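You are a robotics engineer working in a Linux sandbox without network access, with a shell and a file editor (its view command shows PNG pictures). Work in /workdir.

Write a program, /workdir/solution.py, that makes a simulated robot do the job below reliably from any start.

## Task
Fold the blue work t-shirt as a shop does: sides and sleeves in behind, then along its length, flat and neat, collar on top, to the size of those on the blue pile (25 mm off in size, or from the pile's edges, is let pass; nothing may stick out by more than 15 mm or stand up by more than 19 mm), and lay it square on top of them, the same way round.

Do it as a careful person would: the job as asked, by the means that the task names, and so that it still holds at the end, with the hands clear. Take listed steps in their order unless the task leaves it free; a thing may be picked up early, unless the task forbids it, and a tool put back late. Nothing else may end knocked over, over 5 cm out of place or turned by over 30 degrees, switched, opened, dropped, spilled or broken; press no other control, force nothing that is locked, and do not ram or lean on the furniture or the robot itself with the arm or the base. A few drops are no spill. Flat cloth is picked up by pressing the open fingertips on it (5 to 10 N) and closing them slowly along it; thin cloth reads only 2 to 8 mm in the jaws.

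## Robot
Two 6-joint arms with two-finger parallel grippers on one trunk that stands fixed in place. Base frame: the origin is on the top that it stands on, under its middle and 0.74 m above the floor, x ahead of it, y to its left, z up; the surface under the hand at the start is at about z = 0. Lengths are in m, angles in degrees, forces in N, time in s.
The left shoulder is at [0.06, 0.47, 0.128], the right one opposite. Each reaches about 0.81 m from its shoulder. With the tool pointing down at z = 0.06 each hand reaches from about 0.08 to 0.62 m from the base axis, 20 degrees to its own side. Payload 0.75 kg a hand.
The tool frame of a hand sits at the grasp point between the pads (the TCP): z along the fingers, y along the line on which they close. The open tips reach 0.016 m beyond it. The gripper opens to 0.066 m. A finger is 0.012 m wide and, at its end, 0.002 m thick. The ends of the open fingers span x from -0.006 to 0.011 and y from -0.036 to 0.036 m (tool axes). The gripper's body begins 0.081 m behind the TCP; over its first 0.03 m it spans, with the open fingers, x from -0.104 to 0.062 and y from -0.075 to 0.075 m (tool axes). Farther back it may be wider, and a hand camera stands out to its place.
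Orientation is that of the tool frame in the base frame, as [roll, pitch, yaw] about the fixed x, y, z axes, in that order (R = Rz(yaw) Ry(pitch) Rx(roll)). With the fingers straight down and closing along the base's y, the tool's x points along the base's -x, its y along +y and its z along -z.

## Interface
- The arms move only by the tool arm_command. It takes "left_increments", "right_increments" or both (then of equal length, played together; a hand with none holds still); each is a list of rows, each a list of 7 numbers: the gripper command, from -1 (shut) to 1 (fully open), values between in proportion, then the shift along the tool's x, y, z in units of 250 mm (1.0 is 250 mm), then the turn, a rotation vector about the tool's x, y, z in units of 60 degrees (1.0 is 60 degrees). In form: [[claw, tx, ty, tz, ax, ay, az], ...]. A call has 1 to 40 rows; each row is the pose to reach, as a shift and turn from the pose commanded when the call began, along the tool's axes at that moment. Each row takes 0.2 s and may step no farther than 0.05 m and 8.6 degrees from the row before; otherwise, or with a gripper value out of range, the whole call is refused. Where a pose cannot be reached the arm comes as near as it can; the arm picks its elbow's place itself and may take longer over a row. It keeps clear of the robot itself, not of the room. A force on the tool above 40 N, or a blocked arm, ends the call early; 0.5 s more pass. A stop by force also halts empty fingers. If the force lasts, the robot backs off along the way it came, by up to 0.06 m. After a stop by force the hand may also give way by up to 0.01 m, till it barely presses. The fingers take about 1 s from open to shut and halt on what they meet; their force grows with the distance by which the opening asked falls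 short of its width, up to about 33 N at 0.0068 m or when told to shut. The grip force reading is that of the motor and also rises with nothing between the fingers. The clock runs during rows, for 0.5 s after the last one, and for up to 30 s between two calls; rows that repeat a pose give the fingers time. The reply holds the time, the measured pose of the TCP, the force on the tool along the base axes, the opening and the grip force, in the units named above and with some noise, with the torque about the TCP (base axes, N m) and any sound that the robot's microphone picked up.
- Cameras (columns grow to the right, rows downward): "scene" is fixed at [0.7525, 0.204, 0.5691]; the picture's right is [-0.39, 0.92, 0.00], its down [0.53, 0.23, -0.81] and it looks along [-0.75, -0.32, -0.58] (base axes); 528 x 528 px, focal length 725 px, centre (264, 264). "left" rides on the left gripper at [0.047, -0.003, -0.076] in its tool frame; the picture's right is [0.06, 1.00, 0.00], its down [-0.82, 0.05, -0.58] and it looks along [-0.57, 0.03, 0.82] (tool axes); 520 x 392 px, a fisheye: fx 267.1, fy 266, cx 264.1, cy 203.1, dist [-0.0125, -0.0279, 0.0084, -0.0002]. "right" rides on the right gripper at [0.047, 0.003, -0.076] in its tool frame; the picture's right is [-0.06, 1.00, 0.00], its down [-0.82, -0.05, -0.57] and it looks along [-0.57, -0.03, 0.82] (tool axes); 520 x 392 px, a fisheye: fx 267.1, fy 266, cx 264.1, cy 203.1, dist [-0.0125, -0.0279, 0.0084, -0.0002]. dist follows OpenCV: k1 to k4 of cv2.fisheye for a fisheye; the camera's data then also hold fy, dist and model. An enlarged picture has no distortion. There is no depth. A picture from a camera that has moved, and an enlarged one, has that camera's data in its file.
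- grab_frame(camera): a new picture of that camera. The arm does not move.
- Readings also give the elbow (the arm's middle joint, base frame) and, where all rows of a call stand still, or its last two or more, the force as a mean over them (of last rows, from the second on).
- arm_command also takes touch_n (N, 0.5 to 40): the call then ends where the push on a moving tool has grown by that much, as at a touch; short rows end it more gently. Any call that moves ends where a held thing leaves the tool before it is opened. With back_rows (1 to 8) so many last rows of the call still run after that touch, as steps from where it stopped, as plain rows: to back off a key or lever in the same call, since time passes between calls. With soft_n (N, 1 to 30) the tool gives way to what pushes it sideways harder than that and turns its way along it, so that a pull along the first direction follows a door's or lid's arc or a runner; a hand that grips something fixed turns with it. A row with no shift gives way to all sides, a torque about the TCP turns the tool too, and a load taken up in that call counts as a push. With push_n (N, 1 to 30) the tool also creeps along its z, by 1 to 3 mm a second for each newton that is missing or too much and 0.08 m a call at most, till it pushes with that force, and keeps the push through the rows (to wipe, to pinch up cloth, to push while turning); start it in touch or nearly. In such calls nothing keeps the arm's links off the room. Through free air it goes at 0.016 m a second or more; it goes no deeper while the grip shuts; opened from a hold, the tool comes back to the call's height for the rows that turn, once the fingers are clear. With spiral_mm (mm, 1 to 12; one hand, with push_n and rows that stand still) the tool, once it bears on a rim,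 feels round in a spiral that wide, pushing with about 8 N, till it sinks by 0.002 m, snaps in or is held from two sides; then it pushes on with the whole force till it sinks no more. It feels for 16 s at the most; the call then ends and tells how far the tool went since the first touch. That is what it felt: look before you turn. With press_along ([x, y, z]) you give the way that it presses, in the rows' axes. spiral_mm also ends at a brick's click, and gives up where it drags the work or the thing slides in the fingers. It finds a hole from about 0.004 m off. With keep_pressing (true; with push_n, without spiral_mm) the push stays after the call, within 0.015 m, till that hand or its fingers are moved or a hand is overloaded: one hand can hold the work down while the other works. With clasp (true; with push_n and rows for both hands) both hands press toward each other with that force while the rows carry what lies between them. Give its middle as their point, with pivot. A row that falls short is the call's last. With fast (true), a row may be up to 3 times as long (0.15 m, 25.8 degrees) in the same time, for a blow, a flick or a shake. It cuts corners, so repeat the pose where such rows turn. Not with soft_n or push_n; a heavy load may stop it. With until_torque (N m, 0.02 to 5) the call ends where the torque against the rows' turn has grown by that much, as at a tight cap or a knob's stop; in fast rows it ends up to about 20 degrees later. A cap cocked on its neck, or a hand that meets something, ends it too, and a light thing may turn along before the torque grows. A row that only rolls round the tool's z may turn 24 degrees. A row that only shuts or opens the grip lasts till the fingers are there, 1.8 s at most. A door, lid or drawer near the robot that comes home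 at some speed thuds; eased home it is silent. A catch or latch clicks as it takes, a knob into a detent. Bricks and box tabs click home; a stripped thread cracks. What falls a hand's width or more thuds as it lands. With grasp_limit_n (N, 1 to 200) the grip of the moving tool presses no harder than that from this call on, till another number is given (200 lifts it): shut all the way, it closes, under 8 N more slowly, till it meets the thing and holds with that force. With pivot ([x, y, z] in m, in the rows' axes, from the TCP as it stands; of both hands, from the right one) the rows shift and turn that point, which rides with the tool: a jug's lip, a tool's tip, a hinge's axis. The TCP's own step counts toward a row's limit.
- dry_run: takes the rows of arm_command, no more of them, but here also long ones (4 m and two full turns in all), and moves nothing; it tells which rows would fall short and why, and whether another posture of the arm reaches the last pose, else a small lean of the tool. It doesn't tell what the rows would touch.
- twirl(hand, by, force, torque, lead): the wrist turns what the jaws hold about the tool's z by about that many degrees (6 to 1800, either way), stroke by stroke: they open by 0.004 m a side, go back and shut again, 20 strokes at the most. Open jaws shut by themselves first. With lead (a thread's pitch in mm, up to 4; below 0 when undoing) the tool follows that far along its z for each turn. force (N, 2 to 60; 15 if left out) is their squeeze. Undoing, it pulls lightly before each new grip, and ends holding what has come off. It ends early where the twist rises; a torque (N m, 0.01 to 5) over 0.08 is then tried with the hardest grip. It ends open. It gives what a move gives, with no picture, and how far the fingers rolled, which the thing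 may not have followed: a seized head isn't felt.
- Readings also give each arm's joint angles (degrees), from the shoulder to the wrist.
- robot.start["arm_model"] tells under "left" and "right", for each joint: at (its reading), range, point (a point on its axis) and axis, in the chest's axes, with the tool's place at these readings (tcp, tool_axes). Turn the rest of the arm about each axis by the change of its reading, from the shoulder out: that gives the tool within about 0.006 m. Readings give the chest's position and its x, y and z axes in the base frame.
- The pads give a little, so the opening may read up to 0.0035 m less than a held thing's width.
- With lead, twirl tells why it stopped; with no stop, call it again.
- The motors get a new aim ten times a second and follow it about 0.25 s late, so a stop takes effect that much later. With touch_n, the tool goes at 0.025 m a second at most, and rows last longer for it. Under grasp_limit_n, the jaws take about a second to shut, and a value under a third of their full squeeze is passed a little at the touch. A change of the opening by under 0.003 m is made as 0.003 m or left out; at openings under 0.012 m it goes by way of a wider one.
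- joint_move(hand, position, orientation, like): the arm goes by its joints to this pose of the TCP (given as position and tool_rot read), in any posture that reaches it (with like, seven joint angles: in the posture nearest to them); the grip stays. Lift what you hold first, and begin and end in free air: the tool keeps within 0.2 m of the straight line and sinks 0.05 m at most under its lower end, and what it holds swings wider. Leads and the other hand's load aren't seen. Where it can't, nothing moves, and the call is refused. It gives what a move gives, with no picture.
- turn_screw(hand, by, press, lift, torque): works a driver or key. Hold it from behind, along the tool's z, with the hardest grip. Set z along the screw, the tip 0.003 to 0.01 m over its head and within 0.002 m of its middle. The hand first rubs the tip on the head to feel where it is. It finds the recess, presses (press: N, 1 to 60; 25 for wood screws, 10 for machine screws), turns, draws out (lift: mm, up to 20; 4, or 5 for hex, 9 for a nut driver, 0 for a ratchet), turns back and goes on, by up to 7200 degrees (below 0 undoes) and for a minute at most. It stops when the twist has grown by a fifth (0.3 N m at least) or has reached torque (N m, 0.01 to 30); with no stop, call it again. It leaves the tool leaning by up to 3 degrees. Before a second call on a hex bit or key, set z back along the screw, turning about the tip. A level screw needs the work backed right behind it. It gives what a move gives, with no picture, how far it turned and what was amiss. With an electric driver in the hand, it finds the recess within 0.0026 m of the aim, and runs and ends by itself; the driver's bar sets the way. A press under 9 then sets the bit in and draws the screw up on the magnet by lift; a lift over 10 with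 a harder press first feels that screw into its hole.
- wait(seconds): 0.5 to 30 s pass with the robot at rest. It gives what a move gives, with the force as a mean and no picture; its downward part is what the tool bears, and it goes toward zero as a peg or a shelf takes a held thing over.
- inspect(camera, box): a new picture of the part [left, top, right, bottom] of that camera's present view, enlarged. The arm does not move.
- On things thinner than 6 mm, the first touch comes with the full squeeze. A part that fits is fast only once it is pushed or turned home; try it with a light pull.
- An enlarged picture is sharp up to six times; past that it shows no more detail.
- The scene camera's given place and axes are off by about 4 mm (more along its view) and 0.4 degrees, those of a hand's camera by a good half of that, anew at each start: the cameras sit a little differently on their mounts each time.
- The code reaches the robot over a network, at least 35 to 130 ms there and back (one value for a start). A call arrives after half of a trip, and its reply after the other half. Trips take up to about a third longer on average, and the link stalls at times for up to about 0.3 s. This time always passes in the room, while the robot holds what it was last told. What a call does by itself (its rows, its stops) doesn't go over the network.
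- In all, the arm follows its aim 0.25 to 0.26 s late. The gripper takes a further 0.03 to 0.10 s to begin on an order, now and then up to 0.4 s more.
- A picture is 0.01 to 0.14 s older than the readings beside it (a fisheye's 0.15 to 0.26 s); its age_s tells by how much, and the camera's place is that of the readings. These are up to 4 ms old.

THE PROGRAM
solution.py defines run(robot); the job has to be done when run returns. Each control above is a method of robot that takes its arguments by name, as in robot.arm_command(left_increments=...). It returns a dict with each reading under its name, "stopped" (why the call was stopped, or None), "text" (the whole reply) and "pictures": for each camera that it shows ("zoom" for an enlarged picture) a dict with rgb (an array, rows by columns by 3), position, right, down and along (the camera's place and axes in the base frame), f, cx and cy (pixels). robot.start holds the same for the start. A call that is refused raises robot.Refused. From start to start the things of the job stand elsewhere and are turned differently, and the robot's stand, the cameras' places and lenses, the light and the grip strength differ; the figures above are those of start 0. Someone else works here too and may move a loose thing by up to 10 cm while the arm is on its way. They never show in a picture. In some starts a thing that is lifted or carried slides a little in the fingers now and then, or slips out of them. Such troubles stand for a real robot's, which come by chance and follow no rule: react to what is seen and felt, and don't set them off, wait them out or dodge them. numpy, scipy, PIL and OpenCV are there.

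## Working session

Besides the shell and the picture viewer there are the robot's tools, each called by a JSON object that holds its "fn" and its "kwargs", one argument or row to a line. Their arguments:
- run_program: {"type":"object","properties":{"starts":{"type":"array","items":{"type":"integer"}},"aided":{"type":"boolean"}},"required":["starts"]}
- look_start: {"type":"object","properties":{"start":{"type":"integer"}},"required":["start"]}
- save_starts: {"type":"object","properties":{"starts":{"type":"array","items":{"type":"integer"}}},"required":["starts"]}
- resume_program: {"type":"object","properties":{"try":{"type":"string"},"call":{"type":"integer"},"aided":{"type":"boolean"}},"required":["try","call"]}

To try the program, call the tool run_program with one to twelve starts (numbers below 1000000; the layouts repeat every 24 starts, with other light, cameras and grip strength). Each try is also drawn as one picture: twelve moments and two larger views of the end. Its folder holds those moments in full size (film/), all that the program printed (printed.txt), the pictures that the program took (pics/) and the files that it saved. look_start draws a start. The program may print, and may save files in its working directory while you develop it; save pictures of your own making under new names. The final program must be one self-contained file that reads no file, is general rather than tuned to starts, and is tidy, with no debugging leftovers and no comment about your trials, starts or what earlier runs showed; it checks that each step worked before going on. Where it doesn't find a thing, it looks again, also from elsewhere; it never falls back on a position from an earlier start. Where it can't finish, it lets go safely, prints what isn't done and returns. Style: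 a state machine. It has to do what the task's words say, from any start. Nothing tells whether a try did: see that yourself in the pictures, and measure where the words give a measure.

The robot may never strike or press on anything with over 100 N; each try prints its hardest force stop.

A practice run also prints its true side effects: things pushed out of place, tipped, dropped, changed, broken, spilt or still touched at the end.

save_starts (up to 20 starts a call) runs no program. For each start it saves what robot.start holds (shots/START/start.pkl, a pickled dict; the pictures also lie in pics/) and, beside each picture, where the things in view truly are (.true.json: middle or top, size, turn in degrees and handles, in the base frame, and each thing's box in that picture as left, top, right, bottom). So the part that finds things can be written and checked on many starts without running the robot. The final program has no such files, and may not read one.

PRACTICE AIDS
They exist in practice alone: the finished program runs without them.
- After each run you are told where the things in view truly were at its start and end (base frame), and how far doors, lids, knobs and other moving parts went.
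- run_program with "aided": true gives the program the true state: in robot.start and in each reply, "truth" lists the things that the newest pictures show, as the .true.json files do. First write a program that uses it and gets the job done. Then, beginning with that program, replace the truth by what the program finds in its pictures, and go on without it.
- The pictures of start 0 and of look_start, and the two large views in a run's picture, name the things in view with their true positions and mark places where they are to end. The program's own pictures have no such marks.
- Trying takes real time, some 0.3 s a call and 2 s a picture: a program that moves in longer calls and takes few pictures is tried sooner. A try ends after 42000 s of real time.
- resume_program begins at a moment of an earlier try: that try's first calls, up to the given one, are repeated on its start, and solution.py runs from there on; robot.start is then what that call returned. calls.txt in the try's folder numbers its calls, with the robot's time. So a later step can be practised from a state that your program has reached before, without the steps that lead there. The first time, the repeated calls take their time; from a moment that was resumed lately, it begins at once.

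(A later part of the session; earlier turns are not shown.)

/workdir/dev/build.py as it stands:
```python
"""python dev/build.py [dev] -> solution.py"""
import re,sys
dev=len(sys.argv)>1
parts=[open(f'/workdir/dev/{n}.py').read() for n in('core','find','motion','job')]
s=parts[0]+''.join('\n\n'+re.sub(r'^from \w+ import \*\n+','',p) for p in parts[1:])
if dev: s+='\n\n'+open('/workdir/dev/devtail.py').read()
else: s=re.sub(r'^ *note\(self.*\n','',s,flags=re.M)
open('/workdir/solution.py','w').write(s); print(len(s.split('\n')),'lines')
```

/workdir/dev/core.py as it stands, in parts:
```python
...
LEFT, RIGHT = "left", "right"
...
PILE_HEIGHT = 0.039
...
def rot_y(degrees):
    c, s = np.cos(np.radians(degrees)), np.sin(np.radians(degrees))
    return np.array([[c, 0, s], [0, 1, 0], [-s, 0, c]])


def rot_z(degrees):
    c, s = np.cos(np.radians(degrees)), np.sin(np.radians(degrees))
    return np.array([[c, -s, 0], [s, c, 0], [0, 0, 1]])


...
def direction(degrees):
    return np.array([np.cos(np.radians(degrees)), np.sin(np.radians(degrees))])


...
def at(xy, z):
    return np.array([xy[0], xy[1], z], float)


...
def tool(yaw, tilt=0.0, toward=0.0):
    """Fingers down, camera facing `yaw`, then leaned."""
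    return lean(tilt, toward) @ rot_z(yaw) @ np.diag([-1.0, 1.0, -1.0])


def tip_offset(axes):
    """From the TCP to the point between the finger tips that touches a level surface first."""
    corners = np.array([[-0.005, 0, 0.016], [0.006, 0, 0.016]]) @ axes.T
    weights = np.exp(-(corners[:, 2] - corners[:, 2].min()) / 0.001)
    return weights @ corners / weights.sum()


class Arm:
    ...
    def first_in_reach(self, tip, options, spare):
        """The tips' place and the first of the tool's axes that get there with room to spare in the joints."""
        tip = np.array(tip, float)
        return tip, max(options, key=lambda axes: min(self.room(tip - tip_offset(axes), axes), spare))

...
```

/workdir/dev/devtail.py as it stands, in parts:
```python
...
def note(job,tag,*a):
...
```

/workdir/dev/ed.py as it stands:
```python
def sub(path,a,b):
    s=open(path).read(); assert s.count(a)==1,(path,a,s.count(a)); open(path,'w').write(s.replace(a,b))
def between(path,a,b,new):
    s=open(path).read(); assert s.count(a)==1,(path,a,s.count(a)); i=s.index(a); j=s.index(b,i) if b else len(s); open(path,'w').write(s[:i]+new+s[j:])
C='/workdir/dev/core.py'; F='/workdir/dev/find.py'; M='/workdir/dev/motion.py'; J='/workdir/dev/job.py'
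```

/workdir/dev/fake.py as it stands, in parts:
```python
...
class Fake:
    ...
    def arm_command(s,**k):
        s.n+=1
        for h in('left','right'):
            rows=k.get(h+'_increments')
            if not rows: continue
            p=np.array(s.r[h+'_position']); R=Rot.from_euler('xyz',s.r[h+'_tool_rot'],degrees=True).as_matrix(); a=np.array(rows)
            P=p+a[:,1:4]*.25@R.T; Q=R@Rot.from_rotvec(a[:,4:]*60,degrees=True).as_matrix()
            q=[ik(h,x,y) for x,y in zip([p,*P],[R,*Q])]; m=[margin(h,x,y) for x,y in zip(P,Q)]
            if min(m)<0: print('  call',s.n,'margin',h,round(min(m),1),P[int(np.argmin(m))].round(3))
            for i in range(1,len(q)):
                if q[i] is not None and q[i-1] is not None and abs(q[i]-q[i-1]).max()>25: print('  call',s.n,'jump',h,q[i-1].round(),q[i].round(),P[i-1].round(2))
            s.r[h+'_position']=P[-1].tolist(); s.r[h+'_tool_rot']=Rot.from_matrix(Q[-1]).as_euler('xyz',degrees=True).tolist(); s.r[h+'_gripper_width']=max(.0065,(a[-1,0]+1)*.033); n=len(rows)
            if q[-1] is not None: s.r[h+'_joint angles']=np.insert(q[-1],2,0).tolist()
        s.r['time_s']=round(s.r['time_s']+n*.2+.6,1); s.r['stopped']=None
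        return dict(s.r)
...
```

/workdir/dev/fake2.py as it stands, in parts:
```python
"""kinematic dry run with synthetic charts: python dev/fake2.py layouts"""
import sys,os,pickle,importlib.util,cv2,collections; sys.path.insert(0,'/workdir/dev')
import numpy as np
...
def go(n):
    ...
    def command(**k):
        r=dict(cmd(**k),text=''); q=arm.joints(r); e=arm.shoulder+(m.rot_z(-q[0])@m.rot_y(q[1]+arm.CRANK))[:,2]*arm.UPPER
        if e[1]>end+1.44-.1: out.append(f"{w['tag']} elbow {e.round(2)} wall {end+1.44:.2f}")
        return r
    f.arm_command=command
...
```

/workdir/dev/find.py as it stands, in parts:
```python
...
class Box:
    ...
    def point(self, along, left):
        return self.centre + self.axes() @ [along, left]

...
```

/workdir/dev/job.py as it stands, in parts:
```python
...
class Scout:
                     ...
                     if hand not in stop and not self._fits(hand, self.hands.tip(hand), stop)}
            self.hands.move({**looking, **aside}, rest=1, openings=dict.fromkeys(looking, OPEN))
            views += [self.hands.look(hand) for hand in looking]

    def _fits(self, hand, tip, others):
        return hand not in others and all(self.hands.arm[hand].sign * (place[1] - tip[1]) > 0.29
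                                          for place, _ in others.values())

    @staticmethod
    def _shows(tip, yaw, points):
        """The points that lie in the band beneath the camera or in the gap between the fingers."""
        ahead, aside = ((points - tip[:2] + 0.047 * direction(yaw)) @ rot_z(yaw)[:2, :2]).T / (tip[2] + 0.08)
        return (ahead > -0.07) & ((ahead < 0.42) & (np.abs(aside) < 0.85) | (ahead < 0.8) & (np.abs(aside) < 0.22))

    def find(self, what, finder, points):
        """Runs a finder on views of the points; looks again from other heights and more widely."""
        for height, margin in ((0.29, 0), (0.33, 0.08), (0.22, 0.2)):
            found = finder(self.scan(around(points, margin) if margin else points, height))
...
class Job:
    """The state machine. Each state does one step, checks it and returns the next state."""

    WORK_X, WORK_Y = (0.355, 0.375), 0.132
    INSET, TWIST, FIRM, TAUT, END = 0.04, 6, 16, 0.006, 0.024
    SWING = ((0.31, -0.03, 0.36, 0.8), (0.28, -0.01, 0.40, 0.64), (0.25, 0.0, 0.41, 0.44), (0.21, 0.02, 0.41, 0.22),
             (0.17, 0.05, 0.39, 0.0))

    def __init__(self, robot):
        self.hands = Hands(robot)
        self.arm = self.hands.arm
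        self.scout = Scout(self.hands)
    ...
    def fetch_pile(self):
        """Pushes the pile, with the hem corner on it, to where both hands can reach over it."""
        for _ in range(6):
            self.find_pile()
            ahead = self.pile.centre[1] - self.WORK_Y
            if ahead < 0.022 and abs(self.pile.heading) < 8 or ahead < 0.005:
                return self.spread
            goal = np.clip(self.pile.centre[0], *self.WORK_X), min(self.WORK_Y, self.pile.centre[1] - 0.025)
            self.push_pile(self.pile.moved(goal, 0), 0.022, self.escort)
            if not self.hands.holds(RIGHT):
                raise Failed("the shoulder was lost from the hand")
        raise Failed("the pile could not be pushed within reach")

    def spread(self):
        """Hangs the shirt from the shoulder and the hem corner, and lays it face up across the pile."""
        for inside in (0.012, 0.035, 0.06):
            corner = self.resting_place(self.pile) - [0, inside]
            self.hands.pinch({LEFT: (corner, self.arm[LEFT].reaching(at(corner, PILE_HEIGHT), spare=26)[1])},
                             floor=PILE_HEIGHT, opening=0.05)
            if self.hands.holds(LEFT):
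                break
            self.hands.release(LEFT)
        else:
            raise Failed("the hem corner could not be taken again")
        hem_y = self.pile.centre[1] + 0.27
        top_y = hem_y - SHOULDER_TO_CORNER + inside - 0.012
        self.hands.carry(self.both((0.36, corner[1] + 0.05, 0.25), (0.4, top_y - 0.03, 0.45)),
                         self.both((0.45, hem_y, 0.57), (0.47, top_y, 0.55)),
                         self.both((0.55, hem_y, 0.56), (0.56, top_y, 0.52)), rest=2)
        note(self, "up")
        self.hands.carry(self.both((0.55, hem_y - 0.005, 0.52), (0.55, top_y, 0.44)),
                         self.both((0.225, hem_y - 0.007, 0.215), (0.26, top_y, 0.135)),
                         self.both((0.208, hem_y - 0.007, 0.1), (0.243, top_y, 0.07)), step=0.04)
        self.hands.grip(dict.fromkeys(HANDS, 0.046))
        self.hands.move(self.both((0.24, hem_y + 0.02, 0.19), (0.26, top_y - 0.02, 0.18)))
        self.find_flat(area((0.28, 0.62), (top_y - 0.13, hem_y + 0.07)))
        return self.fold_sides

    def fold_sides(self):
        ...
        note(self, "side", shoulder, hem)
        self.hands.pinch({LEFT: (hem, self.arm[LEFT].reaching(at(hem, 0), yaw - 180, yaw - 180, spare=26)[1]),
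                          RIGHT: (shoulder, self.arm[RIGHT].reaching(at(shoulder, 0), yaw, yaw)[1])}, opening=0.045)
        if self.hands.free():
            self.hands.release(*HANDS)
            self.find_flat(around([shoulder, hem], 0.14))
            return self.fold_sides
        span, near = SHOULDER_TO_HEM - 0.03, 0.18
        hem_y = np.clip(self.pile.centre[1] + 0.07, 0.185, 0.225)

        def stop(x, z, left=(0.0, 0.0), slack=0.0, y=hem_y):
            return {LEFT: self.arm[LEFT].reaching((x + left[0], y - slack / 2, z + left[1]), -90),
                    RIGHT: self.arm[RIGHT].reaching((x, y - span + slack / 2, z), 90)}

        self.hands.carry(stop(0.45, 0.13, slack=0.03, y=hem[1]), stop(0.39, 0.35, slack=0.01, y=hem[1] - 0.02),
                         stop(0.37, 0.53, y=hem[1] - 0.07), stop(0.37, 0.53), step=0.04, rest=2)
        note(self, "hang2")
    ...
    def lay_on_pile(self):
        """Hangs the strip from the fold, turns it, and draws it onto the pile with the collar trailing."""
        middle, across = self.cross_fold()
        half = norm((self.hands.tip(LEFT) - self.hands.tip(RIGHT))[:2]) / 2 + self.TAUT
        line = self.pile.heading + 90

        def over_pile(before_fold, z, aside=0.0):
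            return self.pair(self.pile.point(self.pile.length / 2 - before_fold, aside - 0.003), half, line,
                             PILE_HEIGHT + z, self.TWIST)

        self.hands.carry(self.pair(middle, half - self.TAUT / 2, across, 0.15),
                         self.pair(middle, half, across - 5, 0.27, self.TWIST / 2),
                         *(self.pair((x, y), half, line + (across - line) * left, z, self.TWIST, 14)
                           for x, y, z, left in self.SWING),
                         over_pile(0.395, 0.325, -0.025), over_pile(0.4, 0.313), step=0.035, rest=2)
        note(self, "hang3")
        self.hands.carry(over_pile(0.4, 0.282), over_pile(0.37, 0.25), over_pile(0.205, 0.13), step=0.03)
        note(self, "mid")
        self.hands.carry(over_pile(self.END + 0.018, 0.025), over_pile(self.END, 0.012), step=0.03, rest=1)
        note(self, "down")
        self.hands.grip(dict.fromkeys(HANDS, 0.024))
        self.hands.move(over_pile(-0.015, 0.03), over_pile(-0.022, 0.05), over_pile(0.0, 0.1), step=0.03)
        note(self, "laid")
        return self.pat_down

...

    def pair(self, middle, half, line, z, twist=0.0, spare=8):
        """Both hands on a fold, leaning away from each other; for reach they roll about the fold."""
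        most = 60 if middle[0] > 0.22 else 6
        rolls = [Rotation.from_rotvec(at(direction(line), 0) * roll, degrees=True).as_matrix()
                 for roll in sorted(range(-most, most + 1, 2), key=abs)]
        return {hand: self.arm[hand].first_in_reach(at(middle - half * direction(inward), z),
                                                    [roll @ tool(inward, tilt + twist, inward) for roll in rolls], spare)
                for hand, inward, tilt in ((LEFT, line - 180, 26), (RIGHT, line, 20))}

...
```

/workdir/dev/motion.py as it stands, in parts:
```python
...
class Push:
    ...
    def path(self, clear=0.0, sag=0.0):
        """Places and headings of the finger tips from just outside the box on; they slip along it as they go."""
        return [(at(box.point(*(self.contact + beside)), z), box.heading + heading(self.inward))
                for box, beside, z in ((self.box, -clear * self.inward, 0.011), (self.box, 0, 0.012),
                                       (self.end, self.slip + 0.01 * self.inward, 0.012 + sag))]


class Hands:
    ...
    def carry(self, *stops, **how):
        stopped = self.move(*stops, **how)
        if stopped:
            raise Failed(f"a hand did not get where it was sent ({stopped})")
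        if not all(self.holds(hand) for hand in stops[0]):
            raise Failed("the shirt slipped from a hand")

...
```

```bash
cd /workdir && cat > /tmp/e.py <<'E'
import sys; sys.path.insert(0,'/workdir/dev')
from ed import *
between(J,"    def pair(self, middle","    @staticmethod\n    def resting_place",'''    def pair(self, middle, half, line, z, twist=0.0, trail=0.0):
        """Both hands on a fold, leaning away from each other; they roll about it by `trail`, or as reach takes."""
        rolls = [Rotation.from_rotvec(at(direction(line), 0) * roll, degrees=True).as_matrix()
                 for roll in sorted(range(-60 if middle[0] > 0.22 else -6, 61, 2), key=lambda roll: abs(roll - trail))]
        return {hand: self.arm[hand].first_in_reach(at(middle - half * direction(inward), z),
                                                    [roll @ tool(inward, 20 + twist, inward) for roll in rolls], 8)
                for hand, inward in ((LEFT, line - 180), (RIGHT, line))}

''')
between(J,"        def over_pile(before_fold, z, aside","        self.hands.carry(over_pile(self.END + 0.018",'''        def over_pile(before_fold, z, trail=0, aside=0.0):
            return self.pair(self.pile.point(self.pile.length / 2 - before_fold, aside - 0.003), half, line,
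                             PILE_HEIGHT + z, self.TWIST, trail)

        self.hands.carry(self.pair(middle, half - self.TAUT / 2, across, 0.15),
                         self.pair(middle, half, across - 5, 0.27, self.TWIST / 2),
                         *(self.pair((x, y), half, line + (across - line) * left, z, self.TWIST)
                           for x, y, z, left in self.SWING),
                         over_pile(0.39, 0.33, 18, -0.03), over_pile(0.4, 0.313, 26), step=0.035, rest=2)
        note(self, "hang3")
        self.hands.carry(over_pile(0.4, 0.282, 28), over_pile(0.37, 0.25, 28), over_pile(0.205, 0.13, 4), step=0.03)
        note(self, "mid")
''')
sub(J,"(0.355, 0.375), 0.132","(0.355, 0.375), 0.122")
sub(J,"if ahead < 0.022 and abs","if ahead < 0.02 and abs")
sub(J,"0.07, 0.185, 0.225)","0.07, 0.185, 0.215)")
K='/workdir/dev/fake.py'
sub(K,"            if min(m)<0:","""            s.track=getattr(s,'track',[]); s.track+=[(h,x,y,z) for x,y,z in zip(q[1:],P,Q)]
            if min(m)<0:""")
K='/workdir/dev/fake2.py'
between(K,"        r=dict(cmd(**k),text='')","        return r",'''        f.track=[]; r=dict(cmd(**k),text='')
        E=[arm.shoulder+(m.rot_z(-q[0])@m.rot_y(q[1]+arm.CRANK))[:,2]*arm.UPPER for h,q,_,_ in f.track if h=='left' and q is not None]
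        e=max(E,key=lambda e:e[1]) if E else np.zeros(3)
        if e[1]>end+1.44-.095: out.append(f"{w['tag']} elbow {e.round(3)} wall {end+1.44:.2f}")
        if os.environ.get('TR') and w['tag'] in os.environ['TR'].split(','):
            for h,q,p,A in f.track: print(w['tag'],h,(p+m.tip_offset(A)).round(3),A[:,2].round(2),None if q is None else q.round())
''')
E
python /tmp/e.py && python dev/build.py dev && for s in 0 1 2; do SEED=$s VAR=3 N=14 python dev/fake2.py 2 3 7 14; done; TR=lay_on_pile,hang3,mid VAR=3 python dev/fake2.py 2
```

```text
1332 lines
== 2 time 173.4 calls 78 looks 44 pushes 2
== 3 time 182.0 calls 79 looks 46 pushes 2
    up elbow [-0.027  0.529  0.415] wall 0.62
    up elbow [-0.021  0.528  0.417] wall 0.62
== 7 time 164.4 calls 72 looks 40 pushes 2
== 14 time 180.2 calls 77 looks 44 pushes 2
== 2 time 174.4 calls 78 looks 45 pushes 2
    up elbow [-0.027  0.529  0.415] wall 0.62
== 3 time 181.4 calls 78 looks 44 pushes 2
== 7 time 165.6 calls 71 looks 41 pushes 2
== 14 time 176.8 calls 77 looks 43 pushes 2
== 2 time 173.0 calls 78 looks 44 pushes 2
== 3 time 181.2 calls 77 looks 44 pushes 2
    up elbow [-0.035  0.528  0.413] wall 0.62
    up elbow [-0.029  0.527  0.415] wall 0.62
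== 7 time 161.4 calls 70 looks 38 pushes 2
== 14 time 178.0 calls 78 looks 44 pushes 2
lay_on_pile left [ 0.237 -0.102  0.099] [ 0.33 -0.07 -0.94] [ 79.  51.  33. -18.  89.  79.]
lay_on_pile left [ 0.237 -0.102  0.126] [ 0.33 -0.1  -0.94] [ 79.  49.  31. -18.  90.  78.]
lay_on_pile left [ 0.237 -0.102  0.152] [ 0.33 -0.13 -0.94] [ 78.  48.  28. -17.  92.  77.]
lay_on_pile left [ 0.236 -0.1    0.182] [ 0.34 -0.19 -0.92] [ 78.  44.  30. -17.  90.  77.]
lay_on_pile left [ 0.236 -0.098  0.212] [ 0.35 -0.24 -0.9 ] [ 78.  41.  31. -17.  89.  76.]
lay_on_pile left [ 0.236 -0.096  0.242] [ 0.36 -0.29 -0.88] [ 78.  38.  31. -17.  89.  75.]
lay_on_pile left [ 0.236 -0.093  0.272] [ 0.37 -0.35 -0.86] [ 78.  36.  29. -17.  89.  74.]
lay_on_pile left [ 0.231 -0.07   0.295] [ 0.38 -0.33 -0.87] [ 79.  32.  31. -18.  92.  70.]
lay_on_pile left [ 0.227 -0.046  0.317] [ 0.39 -0.31 -0.87] [ 79.  29.  32. -19.  95.  65.]
lay_on_pile left [ 0.223 -0.023  0.34 ] [ 0.4  -0.29 -0.87] [ 79.  26.  32. -20.  99.  60.]
lay_on_pile left [0.219 0.001 0.362] [ 0.41 -0.27 -0.87] [ 80.  24.  30. -21. 104.  54.]
lay_on_pile left [0.209 0.022 0.383] [ 0.4  -0.28 -0.88] [ 80.  20.  31. -21. 106.  46.]
lay_on_pile left [0.2   0.043 0.403] [ 0.38 -0.29 -0.88] [ 80.  18.  30. -20. 109.  38.]
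lay_on_pile left [0.197 0.054 0.406] [ 0.35 -0.32 -0.88] [ 79.  13.  38. -17. 106.  33.]
lay_on_pile left [0.194 0.065 0.409] [ 0.32 -0.35 -0.88] [ 78.   9.  43. -15. 103.  27.]
lay_on_pile left [0.191 0.076 0.413] [ 0.29 -0.38 -0.88] [ 77.   5.  47. -12. 102.  21.]
lay_on_pile left [0.189 0.086 0.413] [ 0.26 -0.4  -0.88] [76.  2. 51. -9. 99. 16.]
lay_on_pile left [0.186 0.095 0.413] [ 0.22 -0.42 -0.88] [74. -1. 54. -6. 98. 11.]
lay_on_pile left [0.183 0.104 0.413] [ 0.18 -0.44 -0.88] [73. -3. 57. -3. 97.  6.]
lay_on_pile left [0.181 0.113 0.413] [ 0.15 -0.46 -0.88] [71. -5. 60.  1. 97.  0.]
lay_on_pile left [0.179 0.125 0.406] [ 0.09 -0.47 -0.88] [68. -8. 65.  5. 95. -8.]
lay_on_pile left [0.177 0.136 0.4  ] [ 0.04 -0.48 -0.88] [ 65. -11.  69.  10.  94. -16.]
lay_on_pile left [0.174 0.148 0.393] [-0.02 -0.48 -0.87] [ 62. -13.  72.  14.  95. -25.]
lay_on_pile left [0.165 0.161 0.386] [-0.11 -0.48 -0.87] [ 58. -15.  76.  21.  96. -25.]
lay_on_pile left [0.156 0.174 0.379] [-0.2  -0.48 -0.85] [ 55. -16.  80.  27.  98. -25.]
lay_on_pile left [0.147 0.187 0.372] [-0.29 -0.48 -0.83] [ 51. -18.  84.  32. 100. -26.]
lay_on_pile left [0.142 0.202 0.364] [-0.35 -0.48 -0.81] [ 47. -20.  89.  36. 101. -27.]
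lay_on_pile left [0.137 0.217 0.356] [-0.4  -0.48 -0.78] [ 43. -22.  93.  40. 103. -29.]
lay_on_pile left [0.137 0.217 0.356] [-0.4  -0.48 -0.78] [ 43. -22.  93.  40. 103. -29.]
lay_on_pile left [0.137 0.217 0.356] [-0.4  -0.48 -0.78] [ 43. -22.  93.  40. 103. -29.]
lay_on_pile right [ 0.423 -0.101  0.097] [-0.35  0.05 -0.93] [  40.   48.   38.   16.  107. -138.]
lay_on_pile right [ 0.424 -0.101  0.124] [-0.35  0.09 -0.93] [  39.   47.   36.   18.  110. -138.]
lay_on_pile right [ 0.426 -0.101  0.15 ] [-0.35  0.13 -0.93] [  38.   47.   31.   20.  113. -137.]
lay_on_pile right [ 0.427 -0.103  0.18 ] [-0.36  0.24 -0.9 ] [  36.   43.   33.   26.  112. -138.]
lay_on_pile right [ 0.428 -0.106  0.21 ] [-0.37  0.33 -0.87] [  33.   41.   33.   31.  111. -138.]
lay_on_pile right [ 0.429 -0.108  0.24 ] [-0.38  0.43 -0.82] [  31.   39.   33.   37.  111. -138.]
lay_on_pile right [ 0.43 -0.11  0.27] [-0.38  0.52 -0.77] [  29.   38.   31.   43.  111. -137.]
lay_on_pile right [ 0.423 -0.098  0.293] [-0.36  0.58 -0.73] [  30.   36.   31.   46.  108. -133.]
lay_on_pile right [ 0.417 -0.085  0.315] [-0.33  0.63 -0.7 ] [  30.   34.   31.   48.  106. -130.]
lay_on_pile right [ 0.41  -0.073  0.338] [-0.3   0.7  -0.65] [  31.   31.   34.   50.  100. -128.]
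lay_on_pile right [ 0.404 -0.061  0.361] [-0.27  0.74 -0.61] [  32.   30.   33.   51.   97. -125.]
lay_on_pile right [ 0.384 -0.062  0.381] [-0.2   0.73 -0.66] [  35.   25.   35.   46.   97. -114.]
lay_on_pile right [ 0.364 -0.063  0.401] [-0.13  0.71 -0.69] [  38.   21.   35.   40.   96. -104.]
lay_on_pile right [ 0.347 -0.068  0.405] [-0.1   0.67 -0.73] [ 40.  19.  36.  36.  97. -95.]
lay_on_pile right [ 0.33  -0.072  0.408] [-0.08  0.63 -0.77] [ 43.  17.  35.  31. 100. -85.]
lay_on_pile right [ 0.313 -0.077  0.412] [-0.06  0.59 -0.81] [ 46.  17.  33.  28. 103. -76.]
lay_on_pile right [ 0.295 -0.076  0.412] [-0.07  0.56 -0.83] [ 48.  16.  33.  26. 105. -68.]
lay_on_pile right [ 0.278 -0.075  0.412] [-0.08  0.53 -0.84] [ 51.  16.  33.  24. 106. -59.]
lay_on_pile right [ 0.26  -0.074  0.412] [-0.09  0.51 -0.86] [ 53.  16.  32.  23. 108. -51.]
lay_on_pile right [ 0.243 -0.073  0.413] [-0.1   0.5  -0.86] [ 55.  14.  34.  23. 108. -43.]
lay_on_pile right [ 0.218 -0.065  0.406] [-0.07  0.5  -0.86] [ 60.  10.  43.  18. 102. -34.]
lay_on_pile right [ 0.194 -0.057  0.4  ] [-0.04  0.5  -0.87] [ 66.   7.  48.  14.  98. -25.]
lay_on_pile right [ 0.169 -0.048  0.394] [-0.    0.49 -0.87] [ 71.   5.  51.   9.  95. -14.]
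lay_on_pile right [ 0.16  -0.036  0.387] [-0.09  0.49 -0.87] [ 70.   8.  50.  15.  96. -12.]
lay_on_pile right [ 0.15  -0.023  0.38 ] [-0.18  0.49 -0.85] [ 69.  10.  49.  20.  96. -10.]
lay_on_pile right [ 0.141 -0.01   0.373] [-0.27  0.49 -0.83] [69. 13. 48. 26. 95. -8.]
lay_on_pile right [0.136 0.006 0.365] [-0.33  0.49 -0.81] [68. 15. 47. 29. 94. -6.]
lay_on_pile right [0.132 0.021 0.356] [-0.38  0.49 -0.78] [68. 18. 46. 33. 93. -5.]
lay_on_pile right [0.132 0.021 0.356] [-0.38  0.49 -0.78] [68. 18. 46. 33. 93. -5.]
lay_on_pile right [0.132 0.021 0.356] [-0.38  0.49 -0.78] [68. 18. 46. 33. 93. -5.]
hang3 left [0.137 0.217 0.34 ] [-0.42 -0.48 -0.77] [ 43. -23.  97.  40. 101. -31.]
hang3 left [0.137 0.217 0.325] [-0.43 -0.48 -0.77] [ 42. -23. 101.  41.  99. -33.]
hang3 left [0.151 0.217 0.308] [-0.43 -0.48 -0.77] [ 40. -22. 102.  40.  98. -37.]
hang3 left [0.166 0.217 0.292] [-0.43 -0.48 -0.77] [ 38. -20. 104.  40.  97. -41.]
hang3 left [0.189 0.216 0.275] [-0.38 -0.48 -0.79] [ 36. -18. 105.  38.  94. -46.]
hang3 left [0.213 0.216 0.257] [-0.34 -0.48 -0.81] [ 35. -16. 106.  36.  91. -50.]
hang3 left [0.236 0.215 0.239] [-0.29 -0.48 -0.83] [ 33. -14. 106.  34.  87. -55.]
hang3 left [0.259 0.215 0.222] [-0.24 -0.48 -0.84] [ 32. -12. 107.  33.  83. -59.]
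hang3 left [0.283 0.215 0.205] [-0.19 -0.48 -0.86] [ 31. -10. 108.  31.  78. -63.]
hang3 left [0.306 0.214 0.187] [-0.13 -0.48 -0.87] [ 30.  -7. 108.  30.  74. -67.]
hang3 left [0.329 0.214 0.17 ] [-0.08 -0.48 -0.87] [ 29.  -5. 108.  30.  69. -70.]
hang3 right [0.131 0.021 0.341] [-0.4   0.49 -0.77] [68. 16. 52. 34. 90. -7.]
hang3 right [0.131 0.021 0.325] [-0.41  0.5  -0.77] [67. 15. 58. 35. 87. -9.]
hang3 right [0.146 0.021 0.309] [-0.41  0.5  -0.77] [ 66.  15.  60.  35.  85. -13.]
hang3 right [0.161 0.02  0.293] [-0.41  0.5  -0.77] [ 64.  16.  63.  36.  84. -16.]
hang3 right [0.184 0.02  0.275] [-0.36  0.49 -0.79] [ 62.  17.  64.  34.  82. -19.]
hang3 right [0.207 0.02  0.258] [-0.32  0.49 -0.81] [ 61.  17.  65.  32.  80. -23.]
hang3 right [0.231 0.019 0.24 ] [-0.27  0.49 -0.83] [ 59.  18.  66.  29.  78. -27.]
hang3 right [0.254 0.019 0.223] [-0.22  0.49 -0.84] [ 58.  20.  67.  27.  75. -30.]
hang3 right [0.277 0.018 0.205] [-0.17  0.49 -0.86] [ 57.  21.  68.  25.  72. -33.]
hang3 right [0.301 0.018 0.188] [-0.11  0.49 -0.86] [ 56.  22.  68.  23.  69. -36.]
hang3 right [0.324 0.018 0.171] [-0.06  0.49 -0.87] [ 54.  24.  69.  22.  66. -39.]
mid left [0.353 0.213 0.155] [-0.07 -0.48 -0.87] [ 27.  -0. 106.  30.  67. -73.]
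mid left [0.376 0.213 0.139] [-0.06 -0.48 -0.87] [ 26.   4. 104.  31.  66. -76.]
mid left [0.399 0.212 0.124] [-0.06 -0.48 -0.87] [ 24.   8. 101.  31.  64. -78.]
mid left [0.422 0.212 0.109] [-0.05 -0.48 -0.87] [ 23.  13.  98.  31.  63. -80.]
mid left [0.445 0.211 0.093] [-0.04 -0.48 -0.87] [ 22.  17.  95.  32.  63. -82.]
mid left [0.468 0.211 0.078] [-0.03 -0.48 -0.87] [ 21.  22.  91.  32.  62. -83.]
mid left [0.491 0.211 0.063] [-0.02 -0.48 -0.87] [ 20.  26.  86.  32.  62. -85.]
mid left [0.509 0.21  0.049] [-0.02 -0.48 -0.87] [ 19.  30.  82.  32.  62. -85.]
mid left [0.509 0.21  0.049] [-0.02 -0.48 -0.87] [ 19.  30.  82.  32.  62. -85.]
mid right [0.347 0.017 0.156] [-0.05  0.49 -0.87] [ 52.  27.  67.  22.  66. -41.]
mid right [0.37  0.017 0.14 ] [-0.05  0.49 -0.87] [ 50.  30.  65.  22.  65. -44.]
mid right [0.394 0.016 0.125] [-0.04  0.49 -0.87] [ 48.  34.  61.  23.  65. -46.]
mid right [0.417 0.016 0.11 ] [-0.03  0.49 -0.87] [ 47.  38.  58.  23.  65. -48.]
mid right [0.44  0.016 0.094] [-0.02  0.49 -0.87] [ 45.  42.  53.  23.  66. -49.]
mid right [0.463 0.015 0.079] [-0.01  0.49 -0.87] [ 44.  47.  47.  23.  67. -50.]
mid right [0.486 0.015 0.064] [-0.    0.49 -0.87] [ 42.  52.  39.  23.  70. -51.]
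mid right [0.504 0.015 0.051] [ 0.03  0.49 -0.87] [ 41.  56.  34.  22.  69. -52.]
mid right [0.504 0.015 0.051] [ 0.03  0.49 -0.87] [ 41.  56.  34.  22.  69. -52.]
== 2 time 173.4 calls 78 looks 44 pushes 2
```

```bash
cd /workdir && cat > /tmp/e.py <<'E'
import sys; sys.path.insert(0,'/workdir/dev')
from ed import *
sub(J,"hem_y = self.pile.centre[1] + 0.27","hem_y = max(self.pile.centre[1] + 0.275, 0.4)")
E
python /tmp/e.py && python dev/build.py dev && for s in 0; do SEED=$s N=8 python dev/fake2.py 0 1 2 3 4 5 6 7 8 9 10 11 12 13 14 17 19 21 22 23; done
```

```text
1332 lines
== 0 time 179.2 calls 77 looks 43 pushes 3
== 1 time 211.4 calls 90 looks 51 pushes 4
== 2 time 173.0 calls 78 looks 44 pushes 2
== 3 time 181.6 calls 79 looks 46 pushes 2
== 4 time 198.4 calls 84 looks 48 pushes 4
== 5 time 200.2 calls 84 looks 48 pushes 4
== 6 time 197.8 calls 83 looks 47 pushes 4
== 7 time 164.0 calls 72 looks 40 pushes 2
== 8 time 175.4 calls 76 looks 42 pushes 3
== 9 time 216.0 calls 92 looks 50 pushes 6
== 10 time 195.8 calls 84 looks 47 pushes 4
== 11 time 170.0 calls 70 looks 41 pushes 2
== 12 time 195.6 calls 84 looks 47 pushes 4
== 13 time 195.6 calls 85 looks 48 pushes 3
== 14 time 179.4 calls 77 looks 44 pushes 2
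== 17 time 195.8 calls 84 looks 46 pushes 3
== 19 time 181.0 calls 76 looks 43 pushes 3
== 21 time 193.0 calls 81 looks 44 pushes 4
== 22 time 197.4 calls 82 looks 46 pushes 4
== 23 time 174.8 calls 77 looks 43 pushes 2
```

{"fn": "run_program", "kwargs": {
  "starts": [652,653,654,655,656,657,658,659,660,661,662,663],
  "aided": true
}}

```text
start 652: the program ran to its end; ended at 241 s after 185 calls; force stops 0; side effects: none; picture: runs/035_start652/film.png
truly, at the start (base frame, m): blue work t-shirt middle [0.377, 0.007, 0.021], its own corners (two of the hem, then the upper outer ends) [[0.539, 0.243, 0.012], [0.516, 0.081, 0.002], [0.361, -0.181, 0.008], [0.374, 0.081, 0.035]], the middle of its top edge [0.396, -0.193, 0.002], 23% lying open
truly, at the end (base frame, m): blue work t-shirt middle [0.388, 0.57, 0.048], its own corners (two of the hem, then the upper outer ends) [[0.253, 0.429, 0.039], [0.264, 0.67, 0.045], [0.276, 0.631, 0.046], [0.296, 0.551, 0.044]], the middle of its top edge [0.201, 0.576, 0.041], 34% lying open

start 653: the program ran to its end; ended at 265 s after 190 calls; force stops 0; side effects: none; picture: runs/035_start653/film.png
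truly, at the start (base frame, m): blue work t-shirt middle [0.324, -0.014, 0.021], its own corners (two of the hem, then the upper outer ends) [[0.427, 0.254, 0.012], [0.442, 0.091, 0.002], [0.353, -0.2, 0.008], [0.305, 0.058, 0.035]], the middle of its top edge [0.39, -0.203, 0.002], 23% lying open; folded blue work t-shirt middle [0.376, 0.601, 0.029], turned 97.0 degrees; folded blue work t-shirt middle [0.361, 0.587, 0.009], turned 94.0 degrees
truly, at the end (base frame, m): blue work t-shirt middle [0.383, 0.598, 0.05], its own corners (two of the hem, then the upper outer ends) [[0.248, 0.494, 0.054], [0.262, 0.672, 0.046], [0.271, 0.623, 0.045], [0.27, 0.568, 0.05]], the middle of its top edge [0.201, 0.62, 0.041], 33% lying open

start 654: the program ran to its end; ended at 257 s after 189 calls; force stops 0; side effects: none; picture: runs/035_start654/film.png
truly, at the start (base frame, m): blue work t-shirt middle [0.307, -0.012, 0.021], its own corners (two of the hem, then the upper outer ends) [[0.547, 0.145, 0.012], [0.464, 0.004, 0.002], [0.221, -0.179, 0.008], [0.333, 0.058, 0.035]], the middle of its top edge [0.249, -0.204, 0.002], 23% lying open
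truly, at the end (base frame, m): blue work t-shirt middle [0.376, 0.466, 0.05], its own corners (two of the hem, then the upper outer ends) [[0.225, 0.377, 0.044], [0.235, 0.575, 0.045], [0.293, 0.496, 0.044], [0.282, 0.451, 0.044]], the middle of its top edge [0.2, 0.479, 0.041], 31% lying open

start 655: the program ran to its end; ended at 278 s after 202 calls; force stops 0; side effects: none; picture: runs/035_start655/film.png
truly, at the start (base frame, m): blue work t-shirt middle [0.324, -0.201, 0.021], its own corners (two of the hem, then the upper outer ends) [[0.496, 0.028, 0.012], [0.466, -0.133, 0.002], [0.3, -0.389, 0.008], [0.325, -0.127, 0.035]], the middle of its top edge [0.335, -0.402, 0.002], 23% lying open; folded blue work t-shirt middle [0.292, 0.234, 0.029], turned 81.0 degrees; folded blue work t-shirt middle [0.276, 0.234, 0.009], turned 79.0 degrees
truly, at the end (base frame, m): blue work t-shirt middle [0.324, 0.231, 0.049], its own corners (two of the hem, then the upper outer ends) [[0.189, 0.09, 0.046], [0.172, 0.299, 0.047], [0.211, 0.262, 0.046], [0.227, 0.16, 0.045]], the middle of its top edge [0.155, 0.212, 0.041], 30% lying open

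start 656: the program ran to its end; ended at 236 s after 183 calls; force stops 0; side effects: none; picture: runs/035_start656/film.png
truly, at the start (base frame, m): blue work t-shirt middle [0.356, -0.064, 0.021], its own corners (two of the hem, then the upper outer ends) [[0.577, 0.119, 0.012], [0.51, -0.031, 0.002], [0.29, -0.241, 0.008], [0.374, 0.008, 0.035]], the middle of its top edge [0.321, -0.262, 0.002], 23% lying open; folded blue work t-shirt middle [0.407, 0.389, 0.029], turned 87.0 degrees
truly, at the end (base frame, m): blue work t-shirt middle [0.421, 0.404, 0.048], its own corners (two of the hem, then the upper outer ends) [[0.261, 0.268, 0.049], [0.295, 0.526, 0.047], [0.333, 0.444, 0.045], [0.327, 0.358, 0.044]], the middle of its top edge [0.243, 0.416, 0.041], 33% lying open

start 657: the program ran to its end; ended at 253 s after 186 calls; force stops 0; side effects: none; picture: runs/035_start657/film.png
truly, at the start (base frame, m): blue work t-shirt middle [0.347, 0.067, 0.021], its own corners (two of the hem, then the upper outer ends) [[0.515, 0.299, 0.012], [0.487, 0.137, 0.002], [0.326, -0.121, 0.008], [0.346, 0.141, 0.035]], the middle of its top edge [0.361, -0.133, 0.002], 23% lying open
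truly, at the end (base frame, m): blue work t-shirt middle [0.384, 0.556, 0.049], its own corners (two of the hem, then the upper outer ends) [[0.247, 0.42, 0.045], [0.247, 0.626, 0.048], [0.27, 0.637, 0.05], [0.287, 0.535, 0.044]], the middle of its top edge [0.199, 0.553, 0.041], 33% lying open

start 658: the program ran to its end; ended at 120 s after 79 calls; force stops 0; side effects: crew pile was pushed out of place; picture: runs/035_start658/film.png
truly, at the start (base frame, m): blue work t-shirt middle [0.288, 0.009, 0.021], its own corners (two of the hem, then the upper outer ends) [[0.459, 0.239, 0.012], [0.43, 0.078, 0.002], [0.264, -0.178, 0.008], [0.289, 0.084, 0.035]], the middle of its top edge [0.3, -0.191, 0.002], 23% lying open; folded blue work t-shirt middle [0.379, 0.45, 0.029], turned 91.0 degrees; folded blue work t-shirt middle [0.362, 0.444, 0.009], turned 89.0 degrees
truly, at the end (base frame, m): blue work t-shirt middle [0.482, -0.025, 0.04], its own corners (two of the hem, then the upper outer ends) [[0.44, 0.269, 0.027], [0.506, -0.072, 0.045], [0.375, -0.169, 0.001], [0.558, -0.072, 0.003]], the middle of its top edge [0.463, -0.181, 0.002], 25% lying open; folded blue work t-shirt middle [0.357, 0.111, 0.029], turned 92.0 degrees; folded blue work t-shirt middle [0.343, 0.118, 0.009], turned 91.0 degrees
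Not done: the shirt slipped from a hand

start 659: the program ran to its end; ended at 241 s after 179 calls; force stops 0; side effects: none; picture: runs/035_start659/film.png
truly, at the start (base frame, m): blue work t-shirt middle [0.317, -0.177, 0.021], its own corners (two of the hem, then the upper outer ends) [[0.507, 0.038, 0.012], [0.463, -0.121, 0.002], [0.277, -0.361, 0.008], [0.324, -0.103, 0.035]], the middle of its top edge [0.311, -0.377, 0.002], 23% lying open; folded blue work t-shirt middle [0.368, 0.313, 0.029], turned 71.0 degrees; folded blue work t-shirt middle [0.354, 0.304, 0.009], turned 69.0 degrees
truly, at the end (base frame, m): blue work t-shirt middle [0.397, 0.311, 0.049], its own corners (two of the hem, then the upper outer ends) [[0.231, 0.235, 0.041], [0.281, 0.459, 0.05], [0.313, 0.369, 0.047], [0.277, 0.32, 0.046]], the middle of its top edge [0.224, 0.337, 0.041], 32% lying open

start 660: the program ran to its end; ended at 256 s after 194 calls; force stops 0; side effects: none; picture: runs/035_start660/film.png
truly, at the start (base frame, m): blue work t-shirt middle [0.326, 0.031, 0.021], its own corners (two of the hem, then the upper outer ends) [[0.489, 0.267, 0.012], [0.465, 0.104, 0.002], [0.309, -0.157, 0.008], [0.324, 0.105, 0.035]], the middle of its top edge [0.344, -0.169, 0.002], 23% lying open; folded blue work t-shirt middle [0.388, 0.527, 0.029], turned 87.0 degrees
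truly, at the end (base frame, m): blue work t-shirt middle [0.383, 0.521, 0.048], its own corners (two of the hem, then the upper outer ends) [[0.255, 0.423, 0.043], [0.252, 0.659, 0.045], [0.293, 0.573, 0.045], [0.248, 0.495, 0.041]], the middle of its top edge [0.198, 0.527, 0.04], 33% lying open

start 661: the program ran to its end; ended at 257 s after 198 calls; force stops 0; side effects: none; picture: runs/035_start661/film.png
truly, at the start (base frame, m): blue work t-shirt middle [0.313, -0.267, 0.021], its own corners (two of the hem, then the upper outer ends) [[0.459, -0.021, 0.012], [0.446, -0.184, 0.002], [0.309, -0.456, 0.008], [0.305, -0.193, 0.035]], the middle of its top edge [0.345, -0.465, 0.002], 23% lying open; folded blue work t-shirt middle [0.363, 0.326, 0.029], turned 80.0 degrees; folded blue work t-shirt middle [0.348, 0.324, 0.009], turned 77.0 degrees
truly, at the end (base frame, m): blue work t-shirt middle [0.392, 0.321, 0.052], its own corners (two of the hem, then the upper outer ends) [[0.26, 0.307, 0.042], [0.264, 0.429, 0.041], [0.305, 0.434, 0.049], [0.287, 0.27, 0.058]], the middle of its top edge [0.218, 0.335, 0.057], 32% lying open

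start 662: the program ran to its end; ended at 232 s after 179 calls; force stops 0; side effects: none; picture: runs/035_start662/film.png
truly, at the start (base frame, m): blue work t-shirt middle [0.347, -0.236, 0.021], its own corners (two of the hem, then the upper outer ends) [[0.593, -0.089, 0.012], [0.504, -0.227, 0.002], [0.254, -0.4, 0.008], [0.376, -0.168, 0.035]], the middle of its top edge [0.282, -0.426, 0.002], 23% lying open; folded blue work t-shirt middle [0.319, 0.23, 0.029], turned 85.0 degrees; folded blue work t-shirt middle [0.302, 0.233, 0.009], turned 82.0 degrees
truly, at the end (base frame, m): blue work t-shirt middle [0.321, 0.223, 0.05], its own corners (two of the hem, then the upper outer ends) [[0.197, 0.09, 0.05], [0.167, 0.28, 0.047], [0.215, 0.241, 0.046], [0.233, 0.154, 0.052]], the middle of its top edge [0.147, 0.192, 0.041], 31% lying open

start 663: the program ran to its end; ended at 240 s after 175 calls; force stops 0; side effects: none; picture: runs/035_start663/film.png
truly, at the start (base frame, m): blue work t-shirt middle [0.314, -0.015, 0.021], its own corners (two of the hem, then the upper outer ends) [[0.516, 0.188, 0.012], [0.464, 0.032, 0.002], [0.264, -0.197, 0.008], [0.325, 0.058, 0.035]], the middle of its top edge [0.297, -0.215, 0.002], 23% lying open; folded blue work t-shirt middle [0.364, 0.386, 0.029], turned 90.0 degrees; folded blue work t-shirt middle [0.347, 0.382, 0.009], turned 88.0 degrees
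truly, at the end (base frame, m): blue work t-shirt middle [0.382, 0.386, 0.047], its own corners (two of the hem, then the upper outer ends) [[0.26, 0.233, 0.019], [0.225, 0.448, 0.048], [0.295, 0.395, 0.046], [0.287, 0.369, 0.053]], the middle of its top edge [0.213, 0.394, 0.041], 31% lying open
```

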